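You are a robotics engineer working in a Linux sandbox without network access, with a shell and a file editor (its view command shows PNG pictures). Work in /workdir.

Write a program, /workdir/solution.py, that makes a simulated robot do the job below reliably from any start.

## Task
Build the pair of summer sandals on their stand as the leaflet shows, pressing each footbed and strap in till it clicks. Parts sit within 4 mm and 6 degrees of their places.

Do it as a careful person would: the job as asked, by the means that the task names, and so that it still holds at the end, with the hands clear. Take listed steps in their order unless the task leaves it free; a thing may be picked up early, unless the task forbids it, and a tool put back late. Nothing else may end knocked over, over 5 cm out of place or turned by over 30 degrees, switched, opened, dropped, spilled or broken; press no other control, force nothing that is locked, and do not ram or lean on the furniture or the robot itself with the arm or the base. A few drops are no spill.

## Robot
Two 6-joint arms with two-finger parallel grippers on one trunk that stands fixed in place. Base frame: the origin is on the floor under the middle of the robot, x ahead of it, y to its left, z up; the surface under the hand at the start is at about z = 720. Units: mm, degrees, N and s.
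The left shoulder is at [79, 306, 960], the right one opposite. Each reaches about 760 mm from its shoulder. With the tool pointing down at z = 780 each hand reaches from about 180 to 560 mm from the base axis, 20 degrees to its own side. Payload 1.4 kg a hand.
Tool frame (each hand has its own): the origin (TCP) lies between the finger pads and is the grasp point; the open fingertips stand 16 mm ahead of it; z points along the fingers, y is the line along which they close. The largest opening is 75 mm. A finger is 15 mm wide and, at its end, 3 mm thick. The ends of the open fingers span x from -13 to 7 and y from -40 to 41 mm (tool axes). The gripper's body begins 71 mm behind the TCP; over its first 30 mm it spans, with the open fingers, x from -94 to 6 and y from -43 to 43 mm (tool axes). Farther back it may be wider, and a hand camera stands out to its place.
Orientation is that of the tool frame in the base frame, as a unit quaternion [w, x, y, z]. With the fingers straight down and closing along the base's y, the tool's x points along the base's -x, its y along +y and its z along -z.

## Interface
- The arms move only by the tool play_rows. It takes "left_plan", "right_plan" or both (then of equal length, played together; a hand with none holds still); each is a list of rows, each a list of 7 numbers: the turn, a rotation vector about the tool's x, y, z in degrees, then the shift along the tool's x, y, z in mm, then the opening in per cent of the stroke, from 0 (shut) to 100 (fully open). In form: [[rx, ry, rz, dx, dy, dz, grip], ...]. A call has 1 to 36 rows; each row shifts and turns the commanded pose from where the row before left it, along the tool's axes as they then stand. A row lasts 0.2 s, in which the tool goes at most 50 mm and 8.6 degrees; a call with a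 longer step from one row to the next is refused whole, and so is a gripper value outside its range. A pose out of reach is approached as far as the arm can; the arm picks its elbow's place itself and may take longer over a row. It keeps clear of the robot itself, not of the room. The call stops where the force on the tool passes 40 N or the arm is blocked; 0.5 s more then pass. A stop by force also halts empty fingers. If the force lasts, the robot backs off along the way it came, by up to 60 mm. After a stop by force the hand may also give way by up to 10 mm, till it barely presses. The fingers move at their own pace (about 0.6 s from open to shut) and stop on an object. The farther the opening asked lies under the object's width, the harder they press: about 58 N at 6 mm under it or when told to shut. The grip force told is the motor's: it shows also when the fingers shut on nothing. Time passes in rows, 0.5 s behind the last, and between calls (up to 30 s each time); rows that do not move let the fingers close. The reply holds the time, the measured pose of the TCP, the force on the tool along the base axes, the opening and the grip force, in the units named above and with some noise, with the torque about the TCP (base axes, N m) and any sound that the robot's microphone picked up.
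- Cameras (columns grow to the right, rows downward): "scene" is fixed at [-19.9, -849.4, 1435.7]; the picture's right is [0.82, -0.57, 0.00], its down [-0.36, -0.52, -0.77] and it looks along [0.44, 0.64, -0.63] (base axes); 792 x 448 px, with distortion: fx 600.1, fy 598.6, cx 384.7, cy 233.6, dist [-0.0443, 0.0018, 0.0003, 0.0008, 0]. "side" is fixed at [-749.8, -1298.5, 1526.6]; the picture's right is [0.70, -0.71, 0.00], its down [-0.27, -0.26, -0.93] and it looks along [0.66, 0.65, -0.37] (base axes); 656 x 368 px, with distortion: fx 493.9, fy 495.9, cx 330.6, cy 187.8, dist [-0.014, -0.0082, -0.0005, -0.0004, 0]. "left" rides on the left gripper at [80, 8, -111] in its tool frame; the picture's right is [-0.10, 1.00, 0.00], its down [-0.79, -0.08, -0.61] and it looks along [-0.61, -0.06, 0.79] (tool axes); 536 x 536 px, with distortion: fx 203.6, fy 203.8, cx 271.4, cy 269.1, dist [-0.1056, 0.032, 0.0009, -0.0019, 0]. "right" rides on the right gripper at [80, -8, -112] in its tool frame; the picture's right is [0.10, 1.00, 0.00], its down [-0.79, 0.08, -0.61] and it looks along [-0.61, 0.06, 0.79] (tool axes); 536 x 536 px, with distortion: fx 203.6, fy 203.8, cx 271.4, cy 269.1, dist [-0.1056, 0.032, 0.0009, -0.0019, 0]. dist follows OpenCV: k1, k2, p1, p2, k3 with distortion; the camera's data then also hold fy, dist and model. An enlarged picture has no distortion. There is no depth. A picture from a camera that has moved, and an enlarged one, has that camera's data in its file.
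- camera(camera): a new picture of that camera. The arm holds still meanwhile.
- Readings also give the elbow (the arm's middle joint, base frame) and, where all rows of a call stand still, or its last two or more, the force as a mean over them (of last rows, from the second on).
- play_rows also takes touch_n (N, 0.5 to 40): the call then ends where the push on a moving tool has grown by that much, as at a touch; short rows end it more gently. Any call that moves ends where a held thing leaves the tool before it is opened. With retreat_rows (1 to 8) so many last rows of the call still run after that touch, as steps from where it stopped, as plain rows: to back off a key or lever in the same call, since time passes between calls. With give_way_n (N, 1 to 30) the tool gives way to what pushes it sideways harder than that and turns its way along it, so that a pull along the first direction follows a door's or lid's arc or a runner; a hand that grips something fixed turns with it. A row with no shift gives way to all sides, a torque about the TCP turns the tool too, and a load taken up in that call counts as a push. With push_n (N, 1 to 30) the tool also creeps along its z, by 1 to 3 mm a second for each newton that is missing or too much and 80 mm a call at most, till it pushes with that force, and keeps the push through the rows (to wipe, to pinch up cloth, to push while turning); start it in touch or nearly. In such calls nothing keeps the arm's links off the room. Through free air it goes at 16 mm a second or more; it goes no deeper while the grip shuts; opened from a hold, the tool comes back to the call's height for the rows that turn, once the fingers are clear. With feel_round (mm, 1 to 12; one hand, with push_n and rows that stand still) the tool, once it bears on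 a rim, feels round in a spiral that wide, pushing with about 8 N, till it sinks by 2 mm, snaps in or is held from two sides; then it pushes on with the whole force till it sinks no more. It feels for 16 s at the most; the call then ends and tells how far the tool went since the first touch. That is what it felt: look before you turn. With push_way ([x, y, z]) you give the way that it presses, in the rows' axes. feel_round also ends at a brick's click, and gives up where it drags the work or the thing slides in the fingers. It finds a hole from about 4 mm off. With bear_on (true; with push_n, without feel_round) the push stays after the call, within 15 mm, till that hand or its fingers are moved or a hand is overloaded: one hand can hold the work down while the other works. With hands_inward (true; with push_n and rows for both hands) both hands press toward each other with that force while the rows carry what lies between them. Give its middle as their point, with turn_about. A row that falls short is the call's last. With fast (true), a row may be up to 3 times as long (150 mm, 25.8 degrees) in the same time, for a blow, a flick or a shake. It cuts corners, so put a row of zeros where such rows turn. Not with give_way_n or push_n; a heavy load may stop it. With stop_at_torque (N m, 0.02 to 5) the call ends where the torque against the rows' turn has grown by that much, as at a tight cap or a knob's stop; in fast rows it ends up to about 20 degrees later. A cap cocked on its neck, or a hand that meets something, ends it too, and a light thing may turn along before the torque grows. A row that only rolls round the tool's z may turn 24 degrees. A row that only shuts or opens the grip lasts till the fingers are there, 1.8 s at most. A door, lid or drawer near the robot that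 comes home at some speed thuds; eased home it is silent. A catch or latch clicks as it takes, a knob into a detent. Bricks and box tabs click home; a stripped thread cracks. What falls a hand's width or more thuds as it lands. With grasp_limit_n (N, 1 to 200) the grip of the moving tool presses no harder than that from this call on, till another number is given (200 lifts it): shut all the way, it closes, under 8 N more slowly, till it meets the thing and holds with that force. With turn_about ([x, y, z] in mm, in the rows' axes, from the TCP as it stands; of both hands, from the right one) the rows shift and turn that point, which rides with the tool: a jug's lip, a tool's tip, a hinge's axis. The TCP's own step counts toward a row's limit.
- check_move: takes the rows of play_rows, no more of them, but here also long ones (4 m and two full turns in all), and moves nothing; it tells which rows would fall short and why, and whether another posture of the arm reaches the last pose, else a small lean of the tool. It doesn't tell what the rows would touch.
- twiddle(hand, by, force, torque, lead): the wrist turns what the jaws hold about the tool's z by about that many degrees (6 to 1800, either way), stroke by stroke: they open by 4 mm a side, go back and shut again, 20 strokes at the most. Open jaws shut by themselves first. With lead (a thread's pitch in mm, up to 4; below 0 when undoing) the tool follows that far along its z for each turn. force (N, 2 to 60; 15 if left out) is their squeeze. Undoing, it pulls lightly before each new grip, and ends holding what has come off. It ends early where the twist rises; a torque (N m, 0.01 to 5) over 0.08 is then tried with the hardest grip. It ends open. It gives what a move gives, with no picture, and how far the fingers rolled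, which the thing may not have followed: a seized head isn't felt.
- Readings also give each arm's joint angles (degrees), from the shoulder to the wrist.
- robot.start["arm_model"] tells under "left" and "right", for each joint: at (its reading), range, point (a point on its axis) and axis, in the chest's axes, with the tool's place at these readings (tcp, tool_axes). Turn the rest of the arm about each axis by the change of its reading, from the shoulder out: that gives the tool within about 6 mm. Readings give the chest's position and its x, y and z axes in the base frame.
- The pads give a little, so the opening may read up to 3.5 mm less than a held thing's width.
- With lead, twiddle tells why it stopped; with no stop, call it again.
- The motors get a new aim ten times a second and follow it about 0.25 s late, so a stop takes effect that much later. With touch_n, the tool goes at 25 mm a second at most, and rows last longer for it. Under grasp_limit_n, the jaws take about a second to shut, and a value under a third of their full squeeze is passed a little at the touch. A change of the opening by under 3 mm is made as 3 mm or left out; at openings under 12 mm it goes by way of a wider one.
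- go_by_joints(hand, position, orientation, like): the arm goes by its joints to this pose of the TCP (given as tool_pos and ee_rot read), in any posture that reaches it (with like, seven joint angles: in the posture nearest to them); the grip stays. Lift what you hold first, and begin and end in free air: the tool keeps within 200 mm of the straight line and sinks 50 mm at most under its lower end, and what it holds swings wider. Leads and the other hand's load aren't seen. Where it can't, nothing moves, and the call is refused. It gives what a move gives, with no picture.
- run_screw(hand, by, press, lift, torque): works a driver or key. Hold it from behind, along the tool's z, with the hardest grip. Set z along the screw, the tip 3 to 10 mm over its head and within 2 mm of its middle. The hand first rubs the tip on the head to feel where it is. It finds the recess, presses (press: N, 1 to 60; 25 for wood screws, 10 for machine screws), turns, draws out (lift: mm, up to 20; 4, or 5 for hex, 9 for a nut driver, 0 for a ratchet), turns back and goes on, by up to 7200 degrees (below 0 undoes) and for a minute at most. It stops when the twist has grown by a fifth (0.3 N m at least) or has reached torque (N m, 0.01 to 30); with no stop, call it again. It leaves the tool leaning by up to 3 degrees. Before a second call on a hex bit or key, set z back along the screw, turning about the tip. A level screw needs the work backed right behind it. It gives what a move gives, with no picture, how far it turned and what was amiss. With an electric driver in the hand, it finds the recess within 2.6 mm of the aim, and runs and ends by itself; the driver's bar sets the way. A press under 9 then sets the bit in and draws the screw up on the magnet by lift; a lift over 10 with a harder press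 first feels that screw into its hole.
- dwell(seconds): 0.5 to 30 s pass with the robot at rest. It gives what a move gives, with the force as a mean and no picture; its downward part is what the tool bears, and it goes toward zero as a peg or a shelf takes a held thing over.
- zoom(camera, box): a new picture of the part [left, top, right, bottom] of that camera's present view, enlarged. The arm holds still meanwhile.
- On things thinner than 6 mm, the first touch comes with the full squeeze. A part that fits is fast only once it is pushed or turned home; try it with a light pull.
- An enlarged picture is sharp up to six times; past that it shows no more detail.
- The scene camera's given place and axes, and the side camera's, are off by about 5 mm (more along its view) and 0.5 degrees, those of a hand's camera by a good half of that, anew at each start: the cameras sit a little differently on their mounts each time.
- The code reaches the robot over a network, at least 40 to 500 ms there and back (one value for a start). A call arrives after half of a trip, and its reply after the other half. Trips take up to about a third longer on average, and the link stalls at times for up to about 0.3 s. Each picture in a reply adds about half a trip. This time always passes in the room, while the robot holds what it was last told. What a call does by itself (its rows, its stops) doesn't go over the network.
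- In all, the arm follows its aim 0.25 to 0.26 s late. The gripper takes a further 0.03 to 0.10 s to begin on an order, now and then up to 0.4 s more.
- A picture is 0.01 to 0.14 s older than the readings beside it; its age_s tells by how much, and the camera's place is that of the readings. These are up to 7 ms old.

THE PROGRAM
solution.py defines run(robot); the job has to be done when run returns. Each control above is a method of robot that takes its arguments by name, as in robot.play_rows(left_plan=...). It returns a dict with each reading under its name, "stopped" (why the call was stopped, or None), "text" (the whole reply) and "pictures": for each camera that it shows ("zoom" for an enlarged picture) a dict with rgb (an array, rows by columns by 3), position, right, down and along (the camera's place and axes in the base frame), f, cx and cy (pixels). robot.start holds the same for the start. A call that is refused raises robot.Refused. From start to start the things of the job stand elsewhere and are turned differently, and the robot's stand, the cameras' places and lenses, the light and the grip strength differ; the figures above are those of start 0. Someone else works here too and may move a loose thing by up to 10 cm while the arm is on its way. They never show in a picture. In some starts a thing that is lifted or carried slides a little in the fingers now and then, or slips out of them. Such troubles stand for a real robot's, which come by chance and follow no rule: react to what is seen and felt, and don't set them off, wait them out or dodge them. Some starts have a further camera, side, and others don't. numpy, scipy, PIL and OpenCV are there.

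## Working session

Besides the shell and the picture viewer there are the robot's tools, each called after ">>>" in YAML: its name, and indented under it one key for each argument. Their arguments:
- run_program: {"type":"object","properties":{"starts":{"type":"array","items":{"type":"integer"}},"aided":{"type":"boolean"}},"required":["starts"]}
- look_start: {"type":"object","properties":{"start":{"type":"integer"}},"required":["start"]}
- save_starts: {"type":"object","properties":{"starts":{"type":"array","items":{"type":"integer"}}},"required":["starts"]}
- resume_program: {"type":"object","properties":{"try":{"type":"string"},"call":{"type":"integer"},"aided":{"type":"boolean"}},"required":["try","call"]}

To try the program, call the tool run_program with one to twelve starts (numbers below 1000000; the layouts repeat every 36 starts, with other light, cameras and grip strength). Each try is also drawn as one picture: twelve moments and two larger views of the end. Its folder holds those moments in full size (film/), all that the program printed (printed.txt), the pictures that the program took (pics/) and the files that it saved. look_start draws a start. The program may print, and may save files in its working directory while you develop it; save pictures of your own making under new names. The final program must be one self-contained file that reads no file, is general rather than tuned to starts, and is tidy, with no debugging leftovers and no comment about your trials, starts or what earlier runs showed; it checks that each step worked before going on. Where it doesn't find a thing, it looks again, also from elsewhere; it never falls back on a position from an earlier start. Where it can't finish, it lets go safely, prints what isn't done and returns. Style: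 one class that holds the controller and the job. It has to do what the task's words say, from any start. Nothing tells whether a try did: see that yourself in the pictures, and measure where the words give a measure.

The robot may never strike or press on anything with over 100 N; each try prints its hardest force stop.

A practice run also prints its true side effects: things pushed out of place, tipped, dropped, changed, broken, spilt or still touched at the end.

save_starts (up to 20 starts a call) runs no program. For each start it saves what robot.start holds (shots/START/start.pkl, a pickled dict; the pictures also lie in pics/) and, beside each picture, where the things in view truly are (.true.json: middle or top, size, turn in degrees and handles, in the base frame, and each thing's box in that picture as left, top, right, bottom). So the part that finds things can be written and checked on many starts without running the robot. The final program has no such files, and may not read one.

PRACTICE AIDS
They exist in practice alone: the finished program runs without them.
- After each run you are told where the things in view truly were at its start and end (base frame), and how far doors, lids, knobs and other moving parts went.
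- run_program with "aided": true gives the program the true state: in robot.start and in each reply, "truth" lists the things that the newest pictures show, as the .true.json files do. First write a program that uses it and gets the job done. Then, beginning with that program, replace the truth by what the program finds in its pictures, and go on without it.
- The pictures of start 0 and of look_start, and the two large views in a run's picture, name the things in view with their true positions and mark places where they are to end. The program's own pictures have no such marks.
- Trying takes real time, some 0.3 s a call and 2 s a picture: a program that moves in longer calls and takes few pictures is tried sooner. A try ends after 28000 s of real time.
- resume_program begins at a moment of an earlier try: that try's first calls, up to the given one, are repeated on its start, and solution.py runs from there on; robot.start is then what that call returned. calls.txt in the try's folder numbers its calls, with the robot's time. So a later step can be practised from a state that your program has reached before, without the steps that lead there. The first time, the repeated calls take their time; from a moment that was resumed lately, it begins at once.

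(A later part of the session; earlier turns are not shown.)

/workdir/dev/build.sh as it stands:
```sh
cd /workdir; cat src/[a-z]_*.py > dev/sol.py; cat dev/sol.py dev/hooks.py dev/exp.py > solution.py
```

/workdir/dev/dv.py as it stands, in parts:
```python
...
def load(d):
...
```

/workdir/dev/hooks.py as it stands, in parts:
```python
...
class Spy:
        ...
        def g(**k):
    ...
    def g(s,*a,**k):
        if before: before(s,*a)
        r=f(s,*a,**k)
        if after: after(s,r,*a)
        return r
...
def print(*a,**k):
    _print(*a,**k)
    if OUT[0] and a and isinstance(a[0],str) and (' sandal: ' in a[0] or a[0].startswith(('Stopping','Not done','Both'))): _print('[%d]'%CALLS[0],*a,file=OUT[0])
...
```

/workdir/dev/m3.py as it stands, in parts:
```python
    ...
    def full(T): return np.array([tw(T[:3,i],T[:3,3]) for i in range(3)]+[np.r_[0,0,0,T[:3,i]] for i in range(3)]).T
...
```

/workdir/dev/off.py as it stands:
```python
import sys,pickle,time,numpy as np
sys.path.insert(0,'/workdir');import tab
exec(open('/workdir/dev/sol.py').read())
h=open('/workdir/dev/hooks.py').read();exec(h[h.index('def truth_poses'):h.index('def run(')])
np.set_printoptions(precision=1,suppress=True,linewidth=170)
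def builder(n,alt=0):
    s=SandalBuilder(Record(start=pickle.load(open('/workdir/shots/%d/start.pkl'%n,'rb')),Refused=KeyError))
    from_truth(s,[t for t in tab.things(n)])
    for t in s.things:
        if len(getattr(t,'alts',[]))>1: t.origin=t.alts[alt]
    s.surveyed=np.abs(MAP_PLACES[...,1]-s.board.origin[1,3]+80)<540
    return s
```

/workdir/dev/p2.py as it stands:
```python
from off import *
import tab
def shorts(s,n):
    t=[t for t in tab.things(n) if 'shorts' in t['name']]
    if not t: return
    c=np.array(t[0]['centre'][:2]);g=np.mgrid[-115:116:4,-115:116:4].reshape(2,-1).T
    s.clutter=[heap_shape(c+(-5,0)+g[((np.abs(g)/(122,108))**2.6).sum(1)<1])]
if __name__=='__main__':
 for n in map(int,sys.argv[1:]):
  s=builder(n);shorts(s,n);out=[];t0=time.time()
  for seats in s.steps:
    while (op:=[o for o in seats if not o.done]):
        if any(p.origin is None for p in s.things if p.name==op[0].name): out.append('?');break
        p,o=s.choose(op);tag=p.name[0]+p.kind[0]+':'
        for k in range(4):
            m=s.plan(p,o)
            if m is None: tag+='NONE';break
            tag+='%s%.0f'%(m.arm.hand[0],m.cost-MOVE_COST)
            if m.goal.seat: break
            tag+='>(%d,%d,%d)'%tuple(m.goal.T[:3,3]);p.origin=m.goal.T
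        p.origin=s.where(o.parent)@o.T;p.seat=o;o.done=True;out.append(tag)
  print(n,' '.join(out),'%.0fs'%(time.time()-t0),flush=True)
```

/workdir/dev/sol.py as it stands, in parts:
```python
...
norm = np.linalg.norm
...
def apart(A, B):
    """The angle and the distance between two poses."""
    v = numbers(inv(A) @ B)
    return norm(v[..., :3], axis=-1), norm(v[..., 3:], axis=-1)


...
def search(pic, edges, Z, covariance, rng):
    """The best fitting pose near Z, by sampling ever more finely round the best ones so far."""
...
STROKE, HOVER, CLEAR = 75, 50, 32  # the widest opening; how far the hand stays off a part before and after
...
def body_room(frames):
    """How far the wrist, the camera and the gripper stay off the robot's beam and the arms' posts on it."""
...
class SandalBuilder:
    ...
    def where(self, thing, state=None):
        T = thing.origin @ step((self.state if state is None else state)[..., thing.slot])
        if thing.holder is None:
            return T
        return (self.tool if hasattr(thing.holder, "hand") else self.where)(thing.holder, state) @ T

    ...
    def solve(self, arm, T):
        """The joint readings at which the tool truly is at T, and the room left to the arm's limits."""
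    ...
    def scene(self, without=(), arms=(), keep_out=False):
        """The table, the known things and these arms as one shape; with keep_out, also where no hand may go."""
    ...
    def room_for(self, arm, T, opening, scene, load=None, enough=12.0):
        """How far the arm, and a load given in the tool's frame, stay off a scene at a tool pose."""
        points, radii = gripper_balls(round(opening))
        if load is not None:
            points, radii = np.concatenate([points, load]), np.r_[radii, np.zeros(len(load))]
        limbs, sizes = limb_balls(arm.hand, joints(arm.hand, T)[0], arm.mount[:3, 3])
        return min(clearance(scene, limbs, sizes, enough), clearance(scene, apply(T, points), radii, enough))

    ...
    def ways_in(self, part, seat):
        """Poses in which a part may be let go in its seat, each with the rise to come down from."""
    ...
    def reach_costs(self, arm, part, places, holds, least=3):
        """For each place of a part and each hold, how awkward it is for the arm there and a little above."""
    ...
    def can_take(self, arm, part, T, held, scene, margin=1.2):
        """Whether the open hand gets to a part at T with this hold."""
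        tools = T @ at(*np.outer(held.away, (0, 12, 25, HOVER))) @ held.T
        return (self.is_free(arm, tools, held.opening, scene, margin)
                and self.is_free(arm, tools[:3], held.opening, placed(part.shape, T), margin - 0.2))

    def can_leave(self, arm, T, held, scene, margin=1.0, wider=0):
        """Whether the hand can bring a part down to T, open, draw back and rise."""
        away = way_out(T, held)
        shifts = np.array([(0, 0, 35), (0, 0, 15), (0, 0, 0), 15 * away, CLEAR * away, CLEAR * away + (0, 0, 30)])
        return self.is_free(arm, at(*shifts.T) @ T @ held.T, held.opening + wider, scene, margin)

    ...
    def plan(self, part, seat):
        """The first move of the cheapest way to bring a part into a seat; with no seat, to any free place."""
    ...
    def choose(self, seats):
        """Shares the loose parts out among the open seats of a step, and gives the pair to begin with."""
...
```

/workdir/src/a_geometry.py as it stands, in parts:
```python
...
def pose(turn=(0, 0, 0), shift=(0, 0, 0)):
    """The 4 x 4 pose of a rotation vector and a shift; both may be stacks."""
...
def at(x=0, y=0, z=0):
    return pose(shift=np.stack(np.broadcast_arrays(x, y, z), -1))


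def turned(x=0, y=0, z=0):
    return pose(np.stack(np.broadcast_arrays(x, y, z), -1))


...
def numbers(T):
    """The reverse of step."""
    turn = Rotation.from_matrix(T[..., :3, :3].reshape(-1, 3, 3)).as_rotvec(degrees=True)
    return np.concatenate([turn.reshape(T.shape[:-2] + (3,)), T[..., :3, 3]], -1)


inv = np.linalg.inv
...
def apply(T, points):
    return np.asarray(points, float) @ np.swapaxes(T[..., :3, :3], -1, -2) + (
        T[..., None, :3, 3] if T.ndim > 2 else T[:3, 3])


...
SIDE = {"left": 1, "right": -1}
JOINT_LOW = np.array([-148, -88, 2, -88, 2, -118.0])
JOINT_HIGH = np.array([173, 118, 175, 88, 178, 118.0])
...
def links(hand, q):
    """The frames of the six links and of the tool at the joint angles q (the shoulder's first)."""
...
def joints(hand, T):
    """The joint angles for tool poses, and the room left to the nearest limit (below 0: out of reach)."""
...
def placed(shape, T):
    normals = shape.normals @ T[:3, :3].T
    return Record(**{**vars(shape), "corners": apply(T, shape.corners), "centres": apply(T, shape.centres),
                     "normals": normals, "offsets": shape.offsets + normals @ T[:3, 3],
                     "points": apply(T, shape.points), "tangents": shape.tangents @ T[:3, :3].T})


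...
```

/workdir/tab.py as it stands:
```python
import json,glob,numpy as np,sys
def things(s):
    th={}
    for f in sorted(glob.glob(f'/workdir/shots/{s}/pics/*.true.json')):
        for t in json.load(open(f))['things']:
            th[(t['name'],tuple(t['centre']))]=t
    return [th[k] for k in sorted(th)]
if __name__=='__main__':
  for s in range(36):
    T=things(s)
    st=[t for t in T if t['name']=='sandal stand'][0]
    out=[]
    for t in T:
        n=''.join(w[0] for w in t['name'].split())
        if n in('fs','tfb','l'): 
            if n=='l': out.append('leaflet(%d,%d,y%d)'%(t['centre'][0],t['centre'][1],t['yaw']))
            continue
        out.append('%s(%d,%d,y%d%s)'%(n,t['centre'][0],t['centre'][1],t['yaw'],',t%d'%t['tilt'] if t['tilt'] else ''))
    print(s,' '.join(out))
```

```bash
cd /workdir/dev && sed -i "s#/workdir/dev/hooks.py#/workdir/dev/hooks_old.py#" off.py && export OMP_NUM_THREADS=1 OPENBLAS_NUM_THREADS=1 && (timeout 560 python3 p2.py $(seq 0 17) > /tmp/p2a.txt 2>&1 &) ; timeout 560 python3 p2.py $(seq 18 35) > /tmp/p2b.txt 2>&1; sleep 5; cat /tmp/p2a.txt /tmp/p2b.txt
```

```text
0 lp:l1 rp:r1 rf:l5 lf:r1 rs:r23>(375,114,738)l7 rs:l5 ws:l5 ws:r3 bs:r3 bs:r3 7s
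1 lp:l1 rp:r1 lf:r35>(529,-364,729)r2 rf:l4 rs:l22>(394,333,738)l7 rs:r8 ws:r7 ws:l6 bs:l3 bs:r2 10s
2 lp:l1 rp:r1 rf:l6 lf:r1 rs:r11 rs:l5 ws:r24>(370,99,738)l8 ws:l7 bs:r5 bs:r5 10s
3 lp:l1 rp:r1 lf:r3 rf:l3 rs:r23>(488,-243,738)r7 rs:l11 ws:l5 ws:r5 bs:r3 bs:l3 12s
4 lp:l1 rp:r1 lf:r4 rf:l2 rs:r9 rs:l8 ws:r14 ws:l10 bs:l4 bs:r4 3s
5 lp:l17>(509,247,729)l4 rp:l8 lf:r18>(312,96,729)l4 rf:l1 rs:r3 rs:NONE ws:l19>(447,396,738)l4 ws:r11 bs:l4 bs:l3 16s
6 lp:l1 rp:r1 lf:r17>(525,-344,729)r2 rf:l3 rs:r10 rs:l10 ws:r8 ws:l6 bs:l3 bs:r3 4s
7 lp:l1 rp:r1 rf:l4 lf:r3 rs:r17 rs:l13 ws:r7 ws:l4 bs:l3 bs:r3 4s
8 lp:l3 rp:r1 lf:r19>(542,-317,729)r4 rf:l5 rs:r10 rs:l8 ws:r5 ws:l4 bs:l5 bs:r3 3s
9 lp:l3 rp:r3 rf:l16>(342,106,729)r2 lf:r2 rs:l16 rs:r13 ws:r26>(375,81,738)l10 ws:l9 bs:l34>(397,267,738)l16 bs:NONE 23s
10 lp:l1 rp:r1 rf:l19>(540,267,729)l4 lf:r2 rs:r25>(526,-236,738)r8 rs:l8 ws:r6 ws:l5 bs:l3 bs:r3 9s
11 lp:l4 rp:r1 rf:l9 lf:r2 rs:r25>(484,-365,738)r8 rs:l11 ws:r6 ws:l5 bs:r4 bs:r3 8s
12 lp:l1 rp:r1 rf:l4 lf:r1 rs:r11 rs:l4 ws:l10 ws:r9 bs:r5 bs:r3 1s
13 lp:l2 rp:r1 rf:l5 lf:r2 rs:r9 rs:l8 ws:l9 ws:r6 bs:l3 bs:r3 2s
14 lp:l2 rp:r1 rf:l4 lf:r1 rs:r11 rs:l4 ws:l11 ws:r10 bs:r4 bs:r3 1s
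15 lp:l1 rp:r1 rf:l4 lf:r2 rs:r11 rs:l5 ws:r9 ws:l4 bs:l3 bs:r3 2s
16 lp:l1 rp:r1 rf:l4 lf:r2 rs:r11 rs:l4 ws:l8 ws:r6 bs:l3 bs:r3 2s
17 rp:r2 lp:l2 rf:l16>(339,153,729)r3 lf:r1 rs:r12 rs:l6 ws:r13 ws:l11 bs:r27>(491,-346,738)r9 bs:r8 15s
18 lp:l1 rp:r1 rf:l2 lf:r2 rs:r9 rs:l2 ws:l11 ws:r11 bs:l6 bs:r4 1s
19 lp:l1 rp:r1 rf:l4 lf:r1 rs:r10 rs:l5 ws:r10 ws:l9 bs:l6 bs:r5 2s
20 rp:r2 lp:l2 rf:l7 lf:r2 rs:r25>(414,73,738)l9 rs:l9 ws:l26>(393,144,738)l8 ws:r12 bs:r28>(442,205,738)l11 bs:l11 23s
21 lp:l2 rp:r1 rf:l6 lf:r1 rs:r17 rs:l10 ws:l15 ws:r8 bs:r3 bs:r3 7s
22 rp:r17>(375,-142,743)r2 lp:r32>(494,-325,729)r16>(340,-382,729)r1 rf:l16>(431,180,729)l2 lf:r15>(413,-409,729)r1 rs:r27>(532,-479,738)r12 rs:l3 ws:r14 ws:l13 bs:r3 bs:r2 12s
23 lp:l1 rp:r1 rf:l5 lf:r1 rs:r14 rs:l5 ws:r8 ws:l6 bs:l3 bs:r2 1s
24 lp:l1 rp:r1 rf:l2 lf:r2 rs:r11 rs:l3 ws:r8 ws:l6 bs:l3 bs:r3 2s
25 lp:l1 rp:r1 rf:l2 lf:r2 rs:l8 rs:r8 ws:l8 ws:r6 bs:r3 bs:l3 3s
26 lp:l2 rp:r1 rf:l7 lf:r1 rs:r24>(427,115,738)l7 rs:l8 ws:r9 ws:l5 bs:r3 bs:r2 7s
27 lp:l1 rp:r1 lf:r18>(489,-262,729)r4 rf:l3 rs:r8 rs:l8 ws:l7 ws:r5 bs:r3 bs:l3 3s
28 lp:l17>(386,-17,743)r2 rp:r1 rf:l3 lf:r1 rs:l24>(497,187,738)l8 rs:r8 ws:r9 ws:l8 bs:l4 bs:r4 9s
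29 lp:l2 rp:r1 rf:l15>(410,79,729)r2 lf:r1 rs:l25>(441,234,738)l8 rs:r9 ws:r11 ws:l5 bs:r3 bs:r2 11s
30 lp:l17>(389,18,743)r2 rp:r1 rf:l2 lf:r2 rs:r8 rs:NONE ws:r22>(420,-261,738)r7 ws:l9 bs:r4 bs:l4 13s
31 lp:l1 rp:r1 rf:l3 lf:r3 rs:l14 rs:r9 ws:l10 ws:r7 bs:l4 bs:r3 4s
32 lp:l2 rp:r1 rf:l6 lf:r1 rs:l11 rs:r11 ws:l9 ws:r7 bs:r3 bs:r3 2s
33 lp:l4 rp:r1 rf:l8 lf:r2 rs:l11 rs:r10 ws:l7 ws:r7 bs:r4 bs:r3 2s
34 rp:r2 lp:l2 rf:l7 lf:r2 rs:r11 rs:l3 ws:r26>(338,139,738)l11 ws:l25>(421,206,738)l8 bs:l14 bs:NONE 30s
35 lp:l1 rp:r1 rf:l4 lf:r2 rs:r10 rs:l8 ws:l19>(391,277,738)l4 ws:r5 bs:l3 bs:r3 9s
```

```bash
cd /workdir/dev && cat p4.py; cat p3.py; cat ../tab.py | head -30
```

```text
from p2 import *
def prep(n,name,k=0,upto=2):
    s=builder(n);shorts(s,n)
    for seats in s.steps[:upto]:
        for o in seats:
            p=[p for p in s.things if p.name==o.name][0];p.origin=s.where(o.parent)@o.T
    p=[p for p in s.things if p.name==name][k];return s,p,s.where(p),s.scene([p],keep_out=True)
s,p,T,sc=prep(33,'red strap');arm=s.arms[0]
line,normals=arch(p.strap,13)
for k in range(1,12):
  for flip in (1,-1):
    closing=flip*normals[k];wall=np.eye(4);wall[:3,:3]=np.c_[np.cross(closing,(0,1,0)),closing,(0,1,0)]
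    for swing in range(-35,66,10):
        att=wall@turned(y=-swing);pt=line[k]+(0,4,0)+wall[:3,0]*6*np.tan(np.radians(18-swing));H=tip_at(att,pt,(0,1,0))
        tools=T@at(y=-np.array([0,12,25,50]))@H;r=s.solve(arm,tools)[1].min()
        if r>3:
            c=min(s.room_for(arm,t,20.6,sc) for t in tools);o=s.room_for(arm,tools[0],20.6,placed(p.shape,T))
            if c>-3: print(k,flip,swing,(T@H)[:3,2].round(2),'r%.0f c%.1f o%.1f'%(r,c,o))
s,p,T,sc=prep(1,'left footbed',0,1);arm=s.arms[1];T=T@at(z=7)
for y in (-42,-28,-10,5,20):
    out=[]
    for lean in (42,49,56,63,70):
        for skew,tilt in ((0,0),(15,0),(0,8)):
            best=-999
            for yaw in (90,-90):
                for a in (1,-1):
                    H=tip_at(turned(z=yaw+a*skew)@turned(x=a*tilt)@turned(y=180-lean),np.array([0,y,4]),(0,0,-1))
                    best=max(best,s.solve(arm,at(z=[0,35])@T@H)[1].min())
            out.append('%4.0f'%best)
        out.append('|')
    print(y,*out)
from p2 import *
def why(n,name,k=0,upto=2):
    s=builder(n);shorts(s,n)
    for seats in s.steps[:upto]:
        for o in seats:
            p=[p for p in s.things if p.name==o.name][0];p.origin=s.where(o.parent)@o.T
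    p=[p for p in s.things if p.name==name][k];T=s.where(p);print(numbers(T),[ (t['centre'],t.get('top_z')) for t in tab.things(n) if 'shorts' in t['name']])
    sc=s.scene([p],keep_out=True)
    for arm in s.arms:
        c=s.reach_costs(arm,p,T[None],p.holds)[0];ok=np.nonzero(np.isfinite(c))[0];print(arm.hand,len(ok))
        for h in ok[:14]:
            H=p.holds[h];tools=T@at(*np.outer(H.away,(0,12,25,HOVER)))@H.T
            print('  ',h,'w%.0f'%H.width,(T@H.T)[:3,2].round(2),'room',s.solve(arm,tools)[1],[round(s.room_for(arm,t,H.opening,sc),1) for t in tools],round(s.room_for(arm,tools[0],H.opening,placed(p.shape,T)),1))
why(33,'red strap');why(1,'left footbed',0,1)
import json,glob,numpy as np,sys
def things(s):
    th={}
    for f in sorted(glob.glob(f'/workdir/shots/{s}/pics/*.true.json')):
        for t in json.load(open(f))['things']:
            th[(t['name'],tuple(t['centre']))]=t
    return [th[k] for k in sorted(th)]
if __name__=='__main__':
  for s in range(36):
    T=things(s)
    st=[t for t in T if t['name']=='sandal stand'][0]
    out=[]
    for t in T:
        n=''.join(w[0] for w in t['name'].split())
        if n in('fs','tfb','l'): 
            if n=='l': out.append('leaflet(%d,%d,y%d)'%(t['centre'][0],t['centre'][1],t['yaw']))
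            continue
        out.append('%s(%d,%d,y%d%s)'%(n,t['centre'][0],t['centre'][1],t['yaw'],',t%d'%t['tilt'] if t['tilt'] else ''))
    print(s,' '.join(out))
```

```bash
cd /workdir/dev && cat > p5.py <<'E'
from p2 import *
def upto(n):
  s=builder(n);shorts(s,n)
  for seats in s.steps:
    while (op:=[o for o in seats if not o.done]):
        p,o=s.choose(op)
        for k in range(4):
            m=s.plan(p,o)
            if m is None: return s,p,o
            if m.goal.seat: break
            p.origin=m.goal.T
        p.origin=s.where(o.parent)@o.T;p.seat=o;o.done=True
if __name__=='__main__':
 for n in map(int,sys.argv[1:]):
    s,p,o=upto(n);T=s.where(p);sc=s.scene([p],keep_out=True)
    print(n,p.name,o.side,'at',numbers(T),'stand',numbers(s.where(s.stand)))
    for arm in s.arms:
        c=s.reach_costs(arm,p,T[None],p.holds)[0];ok=np.nonzero(np.isfinite(c))[0]
        tk=[h for h in ok if s.can_take(arm,p,T,p.holds[h],sc)]
        G=s.ways_in(p,o);c=s.reach_costs(arm,p,np.array([g.T for g in G]),p.holds)
        pr=[(g,h) for g,h in zip(*np.nonzero(np.isfinite(c)))]
        pk=[(g,h) for g,h in pr if s.can_leave(arm,G[g].T,p.holds[h],sc)]
        print('  ',arm.hand,'take reach',len(ok),'free',len(tk),'| put reach',len(pr),'free',len(pk),sorted({int(h) for g,h in pk})[:20])
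        if not tk:
          for h in ok[:5]:
            H=p.holds[h];tools=T@at(*np.outer(H.away,(0,12,25,HOVER)))@H.T
            print('     ',h,(T@H.T)[:3,2].round(2),'room',s.solve(arm,tools)[1],[round(s.room_for(arm,t,H.opening,sc),1) for t in tools],round(s.room_for(arm,tools[0],H.opening,placed(p.shape,T)),1))
E
OMP_NUM_THREADS=1 python3 p5.py 5 9 > /tmp/a.txt & OMP_NUM_THREADS=1 python3 p5.py 30 34; wait; cat /tmp/a.txt
```

```text
30 red strap right at [ 89.9 -54.  -44.5 223.8 412.1 735.7] stand [  0.   0. -90. 410.   0. 729.]
   left take reach 0 free 0 | put reach 536 free 66 [5, 6, 8, 10, 11, 12, 13, 14, 15, 16, 27, 28, 30, 83, 84, 85, 86, 87, 88, 103]
   right take reach 0 free 0 | put reach 320 free 130 [0, 1, 2, 3, 4, 5, 6, 13, 14, 15, 16, 27, 28, 87, 88, 103, 104, 126, 127, 128]
34 blue strap left at [   0.     0.   -90.   220.  -355.   745.2] stand [   0.    0.  -90.  360. -100.  729.]
   left take reach 0 free 0 | put reach 142 free 52 [3, 4, 5, 6, 170, 171, 172, 173]
   right take reach 24 free 16 | put reach 130 free 58 [2, 3, 4, 5, 6, 169, 170, 171, 172, 173]
5 red strap right at [ 54.3  54.3  77.6 251.5 287.  728.9] stand [  0.   0. 180. 497.  23. 729.]
   left take reach 30 free 0 | put reach 458 free 82 [4, 5, 6, 10, 11, 12, 27, 28, 30, 32, 87, 88, 103, 104, 126, 127, 128, 129, 130, 131]
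      174 [ 0.3  0.3 -0.9] room [7.2 5.7 4.2 1.4] [np.float64(3.2), np.float64(7.2), np.float64(11.9), np.float64(12.0)] 3.4
      175 [ 0.3  0.3 -0.9] room [6.7 5.3 3.8 0.9] [np.float64(4.5), np.float64(8.8), np.float64(12.0), np.float64(12.0)] 5.3
      176 [ 0.3  0.1 -0.9] room [6.1 4.7 3.2 0.4] [np.float64(5.6), np.float64(10.3), np.float64(12.0), np.float64(12.0)] 5.9
      177 [ 0.3  0.1 -0.9] room [ 5.6  4.3  2.8 -0.1] [np.float64(7.0), np.float64(11.6), np.float64(12.0), np.float64(12.0)] 7.5
      178 [ 0.3 -0.1 -0.9] room [ 5.2  3.8  2.3 -0.5] [np.float64(5.6), np.float64(11.4), np.float64(12.0), np.float64(12.0)] 8.0
   right take reach 8 free 0 | put reach 620 free 274 [3, 4, 5, 6, 9, 10, 11, 12, 13, 14, 48, 49, 50, 51, 52, 54, 75, 76, 77, 78]
      200 [ 0.3  0.6 -0.8] room [ 3.8  2.5  1.  -1.7] [np.float64(4.1), np.float64(8.2), np.float64(12.0), np.float64(12.0)] 8.2
      201 [ 0.3  0.6 -0.8] room [ 3.4  2.   0.5 -2. ] [np.float64(5.4), np.float64(9.6), np.float64(12.0), np.float64(12.0)] 8.7
      202 [ 0.2  0.7 -0.7] room [ 4.   2.6  1.1 -1.6] [np.float64(1.4), np.float64(5.6), np.float64(10.4), np.float64(12.0)] 7.5
      203 [ 0.2  0.7 -0.7] room [ 3.5  2.2  0.7 -1.9] [np.float64(2.7), np.float64(7.1), np.float64(11.9), np.float64(12.0)] 8.1
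      204 [ 0.2  0.8 -0.5] room [ 4.4  3.   1.6 -1.2] [np.float64(-1.4), np.float64(2.8), np.float64(7.5), np.float64(12.0)] 5.2
9 blue strap left at [   0.     0.   -90.   212.  -365.   745.2] stand [   0.    0.  -90.  351. -109.  729.]
   left take reach 0 free 0 | put reach 168 free 52 [3, 4, 5, 6, 170, 171, 172, 173]
   right take reach 24 free 16 | put reach 108 free 62 [2, 3, 4, 5, 6, 169, 170, 171, 172, 173]
```

```bash
cd /workdir/dev && cat body.py body2.py body3.py body4.py; ls ../runs/018*/ | head -20; ls ../runs/018*/ ../runs/017*/| grep -i py; cat ../runs/018*/printed.txt | head -20
```

```text
import pickle,re,glob,numpy as np
from sol import *
np.set_printoptions(precision=1,suppress=True,linewidth=170)
D=sum((pickle.load(open(f,'rb')) for f in glob.glob('../runs/018*/body.pkl')),[])
B=[];FREE=[]
for hand,Q,text,grip in D:
    m=re.search(r'\(row (\d+): ([^;]*); short by (\S+) mm and (\S+) deg',text)
    if not m: FREE+=[(hand,q,grip) for q in Q[-12::3]]+[(hand,Q[-1],grip)];continue
    k=int(m[1]);T=links(hand,Q[k-1:k+1])[-1];a,d=apart(*T);f=np.clip(1-(float(m[3])*d+25*float(m[4])*a)/(d*d+25*a*a),0,1)
    FREE+=[(hand,q,grip) for q in Q[max(k-7,0):k:2]]
    if 'body' in m[2]: B.append((hand,Q[k-1]+f*(Q[k]-Q[k-1]),grip))
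def frames(L): return np.array([np.array(links('left',q)) if h=='left' else np.diag([1,-1,1,1])@np.array(links(h,q))@np.diag([1,-1,1,1]) for h,q,g in L])
FB,FF=frames(B),frames(FREE)
if __name__=='__main__':
    M=np.full((900,1400,3),255,np.uint8)
    for i,(n,k,p) in enumerate((('wristpitch',3,(0,0,0)),('wrist',4,(0,0,0)),('motor',6,(-44,0,-110)),('cam',6,(80,8,-111)))):
        for g in range(0,350,50): M[:,i*350+g]=200 if g else 0
        for z in range(700,1200,50): M[1150-z if z<1150 else 0]=200
        for F,c in((FF,(220,180,0)),(FB,(0,0,255))):
            for x in apply(F[:,k],[p])[:,0]:
                if not 0<x[0]<350: continue
                if abs(x[1])<380 and x[2]<1150: cv2.circle(M,(int(i*350+x[0]),int(1150-x[2])),1,c,-1)
                if 830<x[2]<960 and -300<x[1]<590: cv2.circle(M,(int(i*350+x[0]),int(750-x[1]/2)),1,c,-1)
        cv2.putText(M,n,(i*350+5,15),0,.6,(0,0,0))
    cv2.imwrite('/tmp/a.png',M)
from body import *
from scipy.optimize import least_squares
def box(p,x,y,z0,z1):
    d=np.stack([p[...,0]-x,np.abs(p[...,1])-y,np.maximum(p[...,2]-z1,z0-p[...,2])],-1)
    return norm(np.maximum(d,0),axis=-1)+np.minimum(d.max(-1),0)
PT=[(3,(0,0,0)),(4,(0,0,0)),(6,(80,8,-111)),(2,(200,0,50)),(6,(-44,0,-110)),(6,(0,0,0)),(3,(45,0,-74))]
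def gaps(F,v):
    out=[]
    for i,(k,p) in enumerate(PT):
        x=apply(F[:,k],[np.array(p)+v[14+3*i:17+3*i]])[:,0];r=v[7+i]
        out.append(box(x,*v[:4])-r)
        out.append(np.hypot(np.hypot(x[:,0]-60,x[:,1]-300),np.maximum(x[:,2]-v[5],0))-v[4]-r)
        out.append(np.hypot(x[:,0],x[:,1])-v[6]-r)
    return np.array(out).T
v0=np.r_[150,400,780,830,50,960,40,60,50,40,50,50,20,40,np.zeros(21)]
def res(v): return np.r_[gaps(FB,v).min(1),2*np.minimum(gaps(FF,v).min(1),0),0.1*(v-v0)]
v=least_squares(res,v0,loss='cauchy',f_scale=3).x
print(v[:14],'\n',v[14:].reshape(-1,3));g=gaps(FB,v);print(np.percentile(g.min(1),[1,5,25,50,75,90,95,99]),np.bincount(g.argmin(1),minlength=21).reshape(-1,3).T,np.percentile(gaps(FF,v).min(1),[0,.1,1]))
bad=np.nonzero(g.min(1)>12)[0];print(len(bad))
for i in bad[:14]: print(B[i][1],FB[i,6,:3,3],apply(FB[i,6],(80,8,-111)),round(g[i].min()))
from body import *
from scipy.optimize import least_squares
import sys
def box(p,x,y,z0,z1):
    d=np.stack([p[...,0]-x,np.abs(p[...,1])-y,np.maximum(p[...,2]-z1,z0-p[...,2])],-1)
    return norm(np.maximum(d,0),axis=-1)+np.minimum(d.max(-1),0)
PT=[(3,(0,0,0),48),(4,(0,0,7),33),(6,(84,8,-120),18),(6,(-44,0,-150),35),(6,(-44,70,-90),22),(6,(-44,-70,-90),22),(6,(-85,0,-90),20),(6,(-20,0,-30),20),(3,(45,0,-74),35),(2,(150,0,50),35)]
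def gaps(F,v):
    out=[]
    for i,(k,p,r) in enumerate(PT):
        w=v[8+4*i:12+4*i];x=F[:,k,:3]@np.r_[p+w[:3],1];r=r+w[3]
        out.append(box(x,*v[:4])-r)
        out.append(box(x-(0,300,0),v[4],v[5],0,v[6])-r)
    return np.array(out).T
v0=np.r_[160,427,795,855,110,50,980,0,np.zeros(4*len(PT))]
FF=FF[::2]
def res(v): return np.r_[gaps(FB,v).min(1),2*np.minimum(gaps(FF,v).min(1),0),0.1*(v-v0)]
v=least_squares(res,v0,loss='cauchy',f_scale=4,max_nfev=40).x
print(v[:8]);g=gaps(FB,v);c=np.bincount(g.argmin(1),minlength=2*len(PT)).reshape(-1,2)
for i,(k,p,r) in enumerate(PT): print(k,v[8+4*i:12+4*i]+np.r_[p,r],c[i])
print(np.percentile(g.min(1),[1,5,25,50,75,90,95,99]),np.percentile(gaps(FF,v).min(1),[0,.1,1]))
from body import *
def room(F,rg,zg=-65):
    g=[]
    for k,c,r in ((3,(0,0,0),52),(4,(0,0,10),34),(6,(85,0,-121),26),(6,(-44,0,-150),37),(6,(-44,0,zg),rg)):
        x,y,z=(F[:,k]@np.r_[c,1])[:,:3].T
        g.append(np.minimum(norm(np.maximum([x-159,abs(y)-426,abs(z-825)-29],0),axis=0),norm(np.maximum([x-97,abs(abs(y)-300)-45,z-1010],0),axis=0))-r)
    return np.min(g,0)
for rg,zg in((70,-65),(80,-65),(88,-65),(80,-50),(85,-55)):
    b,f=room(FB,rg,zg),room(FF,rg,zg);print(rg,zg,np.percentile(b,[1,10,50,90,95,99]),(b>8).mean().round(3),(f<-10).mean().round(3))
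b=room(FB,85,-55)
for i in np.nonzero(b>8)[0][:12]: print(B[i][1],FB[i,6,:3,3],round(b[i]))
../runs/018_start2/:
body.pkl
calls.txt
film
film.png
fits.pkl
log.txt
pics
printed.txt
rows.pkl
solution.py

../runs/018_start41/:
body.pkl
calls.txt
film
film.png
fits.pkl
log.txt
pics
solution.py
solution.py
solution.py
```

```bash
cd /workdir && tail -32 runs/018_start2/solution.py; python3 - <<'E'
import pickle
D=pickle.load(open('/workdir/runs/018_start2/body.pkl','rb'));print(len(D))
n=0
for d in D:
    if 'body' in d[2]: print(d[2][:600]);n+=1
    if n>1: break
E
```

```text
    with gzip.open('cp/%d.pkl'%CALLS[0],'wb',1) as f: pickle.dump({k:v for k,v in vars(s).items() if k!='robot'},f)
wrap('choose',_cp)
_print=print
OUT=[None]
def print(*a,**k):
    _print(*a,**k)
    if OUT[0] and a and isinstance(a[0],str) and (' sandal: ' in a[0] or a[0].startswith(('Stopping','Not done','Both'))): _print('[%d]'%CALLS[0],*a,file=OUT[0])
def run(robot):
    t0=time.process_time();OUT[0]=sys.stdout;sys.stdout=open('log.txt','w',buffering=1)
    if RESUME:
        s=SandalBuilder.__new__(SandalBuilder);vars(s).update(pickle.load(gzip.open(RESUME)));s.robot=Spy(robot);s.survey=lambda:None;CALLS[0]=int(RESUME.split('/')[-1][:-4])
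    else: s=SandalBuilder(Spy(robot))
    try: experiment(s,robot)
    except Exception: traceback.print_exc(file=sys.stdout);_print(traceback.format_exc()[-400:],file=OUT[0])
    print('calls',CALLS[0],'cpu',round(time.process_time()-t0))
    for a in s.arms: print(a.hand,s.state[a.slot])
    pickle.dump(LOG,open('fits.pkl','wb'));pickle.dump(ROWS,open('rows.pkl','wb'));sys.stdout=OUT[0]
RESUME=None
def experiment(s,robot):
    import re
    rng=np.random.default_rng(int(abs(s.arms[0].reading[1,3])*10));D=[];t0=time.time()
    for arm in s.arms: s.park(arm)
    while time.time()-t0<420 and len(D)<1500:
        arm=s.arms[len(D)%2]
        while True:
            q=rng.uniform(np.maximum(JOINT_LOW+3,(-70,-40,0,-99,0,-200)),np.minimum(JOINT_HIGH-3,(110,200,200,200,200,200)));F=links(arm.hand,q);T=F[-1]
            if T[0,3]>170 and 730<T[2,3]<1050 and T[2,2]<0.15 and min(F[3][2,3],F[4][2,3])>760 and np.abs(joints(arm.hand,T)[0]-q).max()<.1 and (min(f[0,3] for f in F[3:])<210 or rng.random()<.05): break
        Q=arm.q+(q-arm.q)*(np.arange(37)/36)[:,None]**.7;path=links(arm.hand,Q)[-1];path[0]=arm.command
        rows=np.c_[numbers(inv(path[:-1])@path[1:]),np.full(36,rng.choice([10,100]))]
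        try: r=robot.check_move(**{arm.hand+'_plan':rows.tolist()});D.append((arm.hand,Q,r['text'],rows[0,6]))
        except robot.Refused as e: print(e)
    pickle.dump(D,open('body.pkl','wb'));print(len(D),time.time()-t0)
1289
right hand would fall short: row 23, 24, 25, 26, 27, 28, 29, 30, 31, 32, 33, 34, 35, 36 (row 23: the arm would meet the robot's body; short by 5.0 mm and 1.0 degrees; no clear posture reaches the last pose from here)
left hand would fall short: row 29, 30, 31, 32, 33, 34, 35, 36 (row 29: the arm would meet the robot's body; short by 3.0 mm and 5.0 degrees; no clear posture reaches the last pose from here)
```

```bash
cd /workdir && cat > dev/exp.py <<'E'
RESUME=None
def experiment(s,robot):
    rng=np.random.default_rng(int(abs(s.arms[0].reading[1,3])*10));D=[];t0=time.time()
    while time.time()-t0<300 and len(D)<1500:
        arm=s.arms[len(D)%2];sd=SIDE[arm.hand]
        while True:
            lean=rng.uniform(0,1)**1.3*90;az=rng.uniform(0,2*np.pi)
            R=pose((lean*np.cos(az),lean*np.sin(az),0))@turned(z=rng.uniform(-180,180))@turned(y=180)
            P=at(np.linspace(350,150,26),sd*rng.uniform(-120,500),rng.uniform(728,850))@R
            q,room=joints(arm.hand,P);F=links(arm.hand,q);b=body_room(F)
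            if b[0]>15 and (b<-15).any() and room[:np.argmax(b<-15)+1].min()>2 and apply(P[0],[(-94,43,-71),(-94,-43,-71),(6,43,-71),(6,-43,-71),(85,0,-121)])[:,2].min()>735: break
        mid=joints(arm.hand,at(360,P[0,1,3],900)@R)[0].clip(JOINT_LOW+3,JOINT_HIGH-3)
        Q=np.r_[np.linspace(arm.q,mid,7)[1:],np.linspace(mid,q[0],5)[1:-1]];path=np.r_[[arm.command],links(arm.hand,Q)[-1],P]
        rows=np.c_[numbers(inv(path[:-1])@path[1:]),np.full(len(path)-1,rng.choice([10,45,100]))]
        try: r=robot.check_move(**{arm.hand+'_plan':rows.tolist()});D.append((arm.hand,joints(arm.hand,path)[0],r['text'],rows[0,6]))
        except robot.Refused as e: print(e)
    pickle.dump(D,open('body.pkl','wb'));print(len(D),time.time()-t0)
E
sh dev/build.sh
```

```text
(no output)
```

>>> run_program:
  starts: [30,5]
  aided: true

```text
start 30: the program ran to its end; ended at 102 s after 1368 calls; force stops 0; side effects: none; picture: runs/019_start30/film.png
truly, at the start (base frame, mm): sandal stand middle [410.0, 0.0, 740.0], turned -90.0 degrees; left cork platform middle [485.0, 205.0, 741.0], turned 88.0 degrees; right cork platform middle [440.0, -211.0, 741.0], turned -90.0 degrees; left footbed middle [440.0, -337.0, 735.0], turned -90.0 degrees; red toe strap middle [350.0, -495.0, 730.0], turned -148.0 degrees; white middle strap middle [338.0, 420.0, 740.0], turned 40.0 degrees; blue instep strap middle [270.0, -255.0, 773.0], turned -90.0 degrees; right footbed middle [440.0, 337.0, 735.0], turned -90.0 degrees; red toe strap middle [216.0, 408.0, 734.0], turned -62.0 degrees; white middle strap middle [524.0, -470.0, 735.0], turned 75.0 degrees; blue instep strap middle [270.0, 255.0, 773.0], turned -90.0 degrees; floral shorts middle [359.0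, 569.0, 753.0], its own corners (two of the hem, then the upper outer ends) [[349.0, 523.0, 721.0], [478.0, 532.0, 721.0], [478.0, 636.0, 725.0], [329.0, 662.0, 722.0]], the middle of its top edge [435.0, 589.0, 721.0], 18% lying open; teal felt board middle [405.0, 0.0, 728.0], turned -90.0 degrees; leaflet middle [703.0, -86.0, 853.0], turned -91.0 degrees
truly, at the end (base frame, mm): sandal stand middle [410.0, 0.0, 740.0], turned -90.0 degrees; left cork platform middle [485.0, 205.0, 741.0], turned 88.0 degrees; right cork platform middle [440.0, -211.0, 741.0], turned -90.0 degrees; left footbed middle [440.0, -337.0, 735.0], turned -90.0 degrees; red toe strap middle [350.0, -495.0, 730.0], turned -148.0 degrees; white middle strap middle [338.0, 420.0, 740.0], turned 40.0 degrees; blue instep strap middle [270.0, -255.0, 773.0], turned -90.0 degrees; right footbed middle [440.0, 337.0, 735.0], turned -90.0 degrees; red toe strap middle [216.0, 408.0, 734.0], turned -62.0 degrees; white middle strap middle [524.0, -470.0, 735.0], turned 75.0 degrees; blue instep strap middle [270.0, 255.0, 773.0], turned -90.0 degrees; floral shorts middle [359.0, 569.0, 753.0], its own corners (two of the hem, then the upper outer ends) [[349.0, 523.0, 721.0], [478.0, 532.0, 721.0], [478.0, 636.0, 725.0], [329.0, 662.0, 722.0]], the middle of its top edge [435.0, 589.0, 721.0], 18% lying open; teal felt board middle [405.0, 0.0, 728.0], turned -90.0 degrees; leaflet middle [703.0, -86.0, 853.0], turned -91.0 degrees

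start 5: the program ran to its end; ended at 128 s after 1083 calls; force stops 0; side effects: none; picture: runs/019_start5/film.png
truly, at the start (base frame, mm): sandal stand middle [497.0, 23.0, 740.0], turned 180.0 degrees; left cork platform middle [481.0, 227.0, 741.0], turned -90.0 degrees; right cork platform middle [481.0, -194.0, 741.0], turned -90.0 degrees; left footbed middle [481.0, -321.0, 735.0], turned -90.0 degrees; red toe strap middle [429.0, -409.0, 739.0], turned -151.0 degrees; white middle strap middle [307.0, 368.0, 739.0], turned 18.0 degrees; blue instep strap middle [311.0, -239.0, 773.0], turned -90.0 degrees; right footbed middle [480.0, 353.0, 735.0], turned -90.0 degrees; red toe strap middle [260.0, 287.0, 732.0], turned 90.0 degrees; white middle strap middle [304.0, -409.0, 735.0], turned -12.0 degrees; blue instep strap middle [311.0, 271.0, 773.0], turned -90.0 degrees; teal felt board middle [446.0, 16.0, 728.0], turned -90.0 degrees
truly, at the end (base frame, mm): sandal stand middle [497.0, 23.0, 740.0], turned 180.0 degrees; left cork platform middle [481.0, 227.0, 741.0], turned -90.0 degrees; right cork platform middle [481.0, -194.0, 741.0], turned -90.0 degrees; left footbed middle [481.0, -321.0, 735.0], turned -90.0 degrees; red toe strap middle [429.0, -409.0, 739.0], turned -151.0 degrees; white middle strap middle [307.0, 368.0, 739.0], turned 18.0 degrees; blue instep strap middle [311.0, -239.0, 773.0], turned -90.0 degrees; right footbed middle [480.0, 353.0, 735.0], turned -90.0 degrees; red toe strap middle [260.0, 287.0, 732.0], turned 90.0 degrees; white middle strap middle [304.0, -409.0, 735.0], turned -12.0 degrees; blue instep strap middle [311.0, 271.0, 773.0], turned -90.0 degrees; teal felt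 board middle [446.0, 16.0, 728.0], turned -90.0 degrees
```

```bash
cd /workdir/dev && cat > body5.py <<'E'
import pickle,re,glob,numpy as np
from sol import *
np.set_printoptions(precision=1,suppress=True,linewidth=170)
D=sum((pickle.load(open(f,'rb')) for f in glob.glob('../runs/019*/body.pkl')),[])
B=[];FREE=[];from collections import Counter;C=Counter()
for hand,Q,text,grip in D:
    m=re.search(r'\(row (\d+): ([^;]*); short by (\S+) mm and (\S+) deg',text)
    if not m: FREE+=[(hand,Q[-1],grip)];C['free']+=1;continue
    k=int(m[1]);C[m[2],k>11]+=1
    if k<=11: continue
    T=links(hand,Q[k-1:k+1])[-1];a,d=apart(*T);f=np.clip(1-float(m[3])/d,-.5,1)
    FREE+=[(hand,Q[k-2],grip)]
    if 'body' in m[2]: B.append((hand,Q[k-1]+f*(Q[k]-Q[k-1]),grip))
def frames(L): return np.array([np.array(links('left',q)) if h=='left' else np.diag([1,-1,1,1])@np.array(links(h,q))@np.diag([1,-1,1,1]) for h,q,g in L])
FB,FF=frames(B),frames(FREE);GB=np.array([b[2] for b in B])
if __name__=='__main__':
    print(C)
    def each(F):
        g=[]
        for k,c,r in ((3,(0,0,0),52),(4,(0,0,10),34),(6,(85,0,-121),26),(6,(-44,0,-150),37),(6,(-44,0,-55),85)):
            x,y,z=(F[:,k]@np.r_[c,1])[:,:3].T
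            g.append(np.minimum(norm(np.maximum([x-159,abs(y)-426,abs(z-825)-29],0),axis=0),norm(np.maximum([x-97,abs(abs(y)-300)-45,z-1010],0),axis=0))-r)
        return np.array(g).T
    g=each(FB)
    for k in range(5):
        m=g.argmin(1)==k
        if m.any(): print(k,m.sum(),np.percentile(g[m,k],[1,10,25,50,75,90,99]))
    # beam surface points that were certainly free, in tool frame; and the nearest beam point at the boundary
    M=np.full((700,1500,3),255,np.uint8)
    surf=np.array([(159,y,z) for y in np.arange(-426,427,4.) for z in (797,811,826,840,854)]+[(x,y,z) for x in (150,135,120) for y in np.arange(-426,427,4.) for z in (797,854)])
    P=np.concatenate([apply(inv(T),surf) for T in FB[:,6]]);P=P[(np.abs(P-(-20,0,-80))<130).all(1)]
    for i,z in enumerate((0,-30,-50,-70,-85,-100,-120,-140,-165,-190)):
        ox,oy=150+i%5*300,170+i//5*340
        for p in P[np.abs(P[:,2]-z)<3]: cv2.circle(M,(int(ox+p[0]+20),int(oy+p[1])),1,(200,120,0),-1)
        cv2.rectangle(M,(ox-94+20,oy-43),(ox+26,oy+43),(0,0,255));cv2.putText(M,str(z),(ox-140,oy-145),0,.6,(0,0,0))
    cv2.imwrite('/tmp/a.png',M)
E
python3 body5.py
```

```text
Counter({("the arm would meet the robot's body", True): 2122, ('the arm would meet the other arm', False): 295, ('the arm would meet the other arm', True): 20, 'free': 14})
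0 3 [-1.2 -1.  -0.8 -0.4 -0.1  0.1  0.3]
1 17 [-1.3 -0.3  0.3  0.9  1.5  2.3  2.9]
2 489 [-15.6  -9.   -6.7  -4.1   0.1   3.3  16.9]
3 6 [-3.  -2.6 -1.8 -0.3  0.5  0.8  1.1]
4 1607 [-32.3 -20.  -14.1  -7.3  -2.4  -0.3  11.4]
```

View /tmp/a.png

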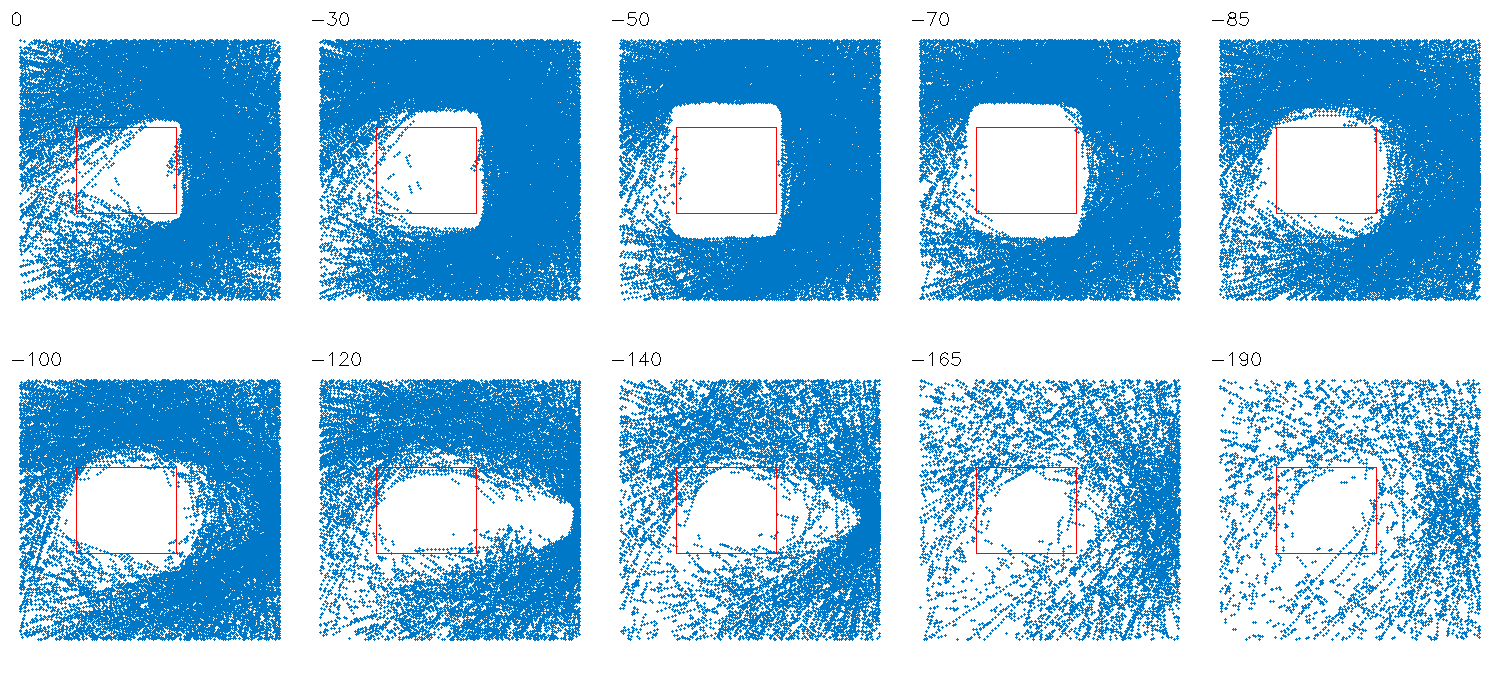

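```bash
cd /workdir/dev && cat > body6.py <<'E'
import body5,body
from body5 import *
def gaps(F,balls):
    g=[]
    for k,c,r in balls:
        x,y,z=(F[:,k]@np.r_[c,1])[:,:3].T
        g.append(np.minimum(norm(np.maximum([x-159,abs(y)-426,abs(z-825.5)-28.5],0),axis=0),norm(np.maximum([x-97,abs(abs(y)-300)-45,z-1010],0),axis=0))-r)
    return np.array(g).T
def mk(cam,camr):
  return [(3,(0,0,0),52),(4,(0,0,10),34),(6,cam,camr),(6,(-44,0,-150),39),(6,(-44,0,-100),53)]+[(6,(x,y,-62),14) for x in(-86,-44,-2) for y in(-55,-20,20,55) if abs(y)>30 or x!=-44]+[(6,(0,y,z),12) for y,z in((36,10),(-36,10),(45,-28),(-45,-28))]
for cam,r in(((85,0,-121),26),((80,8,-118),21),((78,8,-120),21),((76,8,-120),23)):
  b=mk(cam,r)
  for F in(FB,body.FB):
    g=gaps(F,b);print(np.percentile(g.min(1),[1,5,25,50,75,95,99]),np.percentile(g[g.argmin(1)==2,2],[1,10,50,90,99]),(g.min(1)>6).mean().round(3))
g=gaps(FB,b);print(np.bincount(g.argmin(1)))
for i in np.nonzero(g.min(1)>6)[0][:10]: print(FB[i,6,:3,3],FB[i,6,:3,2].round(1),FB[i,6,:3,0].round(1),g[i].argmin(),round(g[i].min()))
E
python3 body6.py
```

```text
[-11.5  -7.6  -0.4   1.6   3.4   9.2  19.4] [-15.7  -8.6  -3.7   3.6  17.4] 0.104
[-15.2 -10.9  -3.4   0.2   2.7  12.1  20.2] [-17.1 -11.8  -4.9  10.2  20.1] 0.114
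[-7.  -1.5  1.   2.5  4.8  9.8 21.5] [-4.7 -0.6  4.6  7.8 26. ] 0.175
[-11.4  -4.7  -0.6   1.8   4.2  13.9  26.4] [-7.4 -2.   3.5 13.7 26.9] 0.154
[-6.4 -1.2  1.1  2.7  5.2 10.  21.6] [-3.6  1.4  5.3  9.3 27.8] 0.201
[-11.4  -4.5  -0.3   2.    4.5  14.7  27.6] [-6.9 -0.5  4.4 15.  28.1] 0.177
[-6.6 -1.4  1.1  2.5  4.9  9.9 21.6] [-6.  -0.1  4.6  8.8 27.6] 0.187
[-11.5  -4.9  -0.5   1.8   4.1  14.6  26.9] [-9.5 -1.9  3.6 14.4 27.4] 0.168
[  9  16 518  23  45 252   4   5  79  36  23 295   5   8 231 114 172 118 169]
[251.   93.3 756.3] [ 0.1 -0.2 -1. ] [-0.7  0.6 -0.2] 2 8
[212.  -64.6 815.8] [-0.5 -0.8 -0.4] [ 0.5  0.  -0.8] 9 11
[246.  136.6 747.4] [-0.1 -0.5 -0.9] [-0.9  0.4 -0.2] 2 6
[214.  404.7 834.8] [ 0.1  0.9 -0.3] [-0.9  0.2  0.3] 2 11
[256.  499.5 841.1] [ 0.   0.9 -0.5] [-0.9 -0.2 -0.4] 2 9
[213.  283.2 804.8] [-0.   0.1 -1. ] [-1.   0.2  0.1] 2 27
[203.  351.1 807.9] [-0. -0. -1.] [-0.8  0.5  0. ] 18 7
[222.  388.3 812.8] [ 0.1  0.7 -0.7] [-1.   0.1 -0.1] 2 10
[196.  428.8 826.3] [-0.   0.8 -0.6] [-0.9 -0.2 -0.2] 2 7
[260.  236.3 740.3] [ 0.2 -0.5 -0.8] [-0.7  0.5 -0.5] 2 7
```

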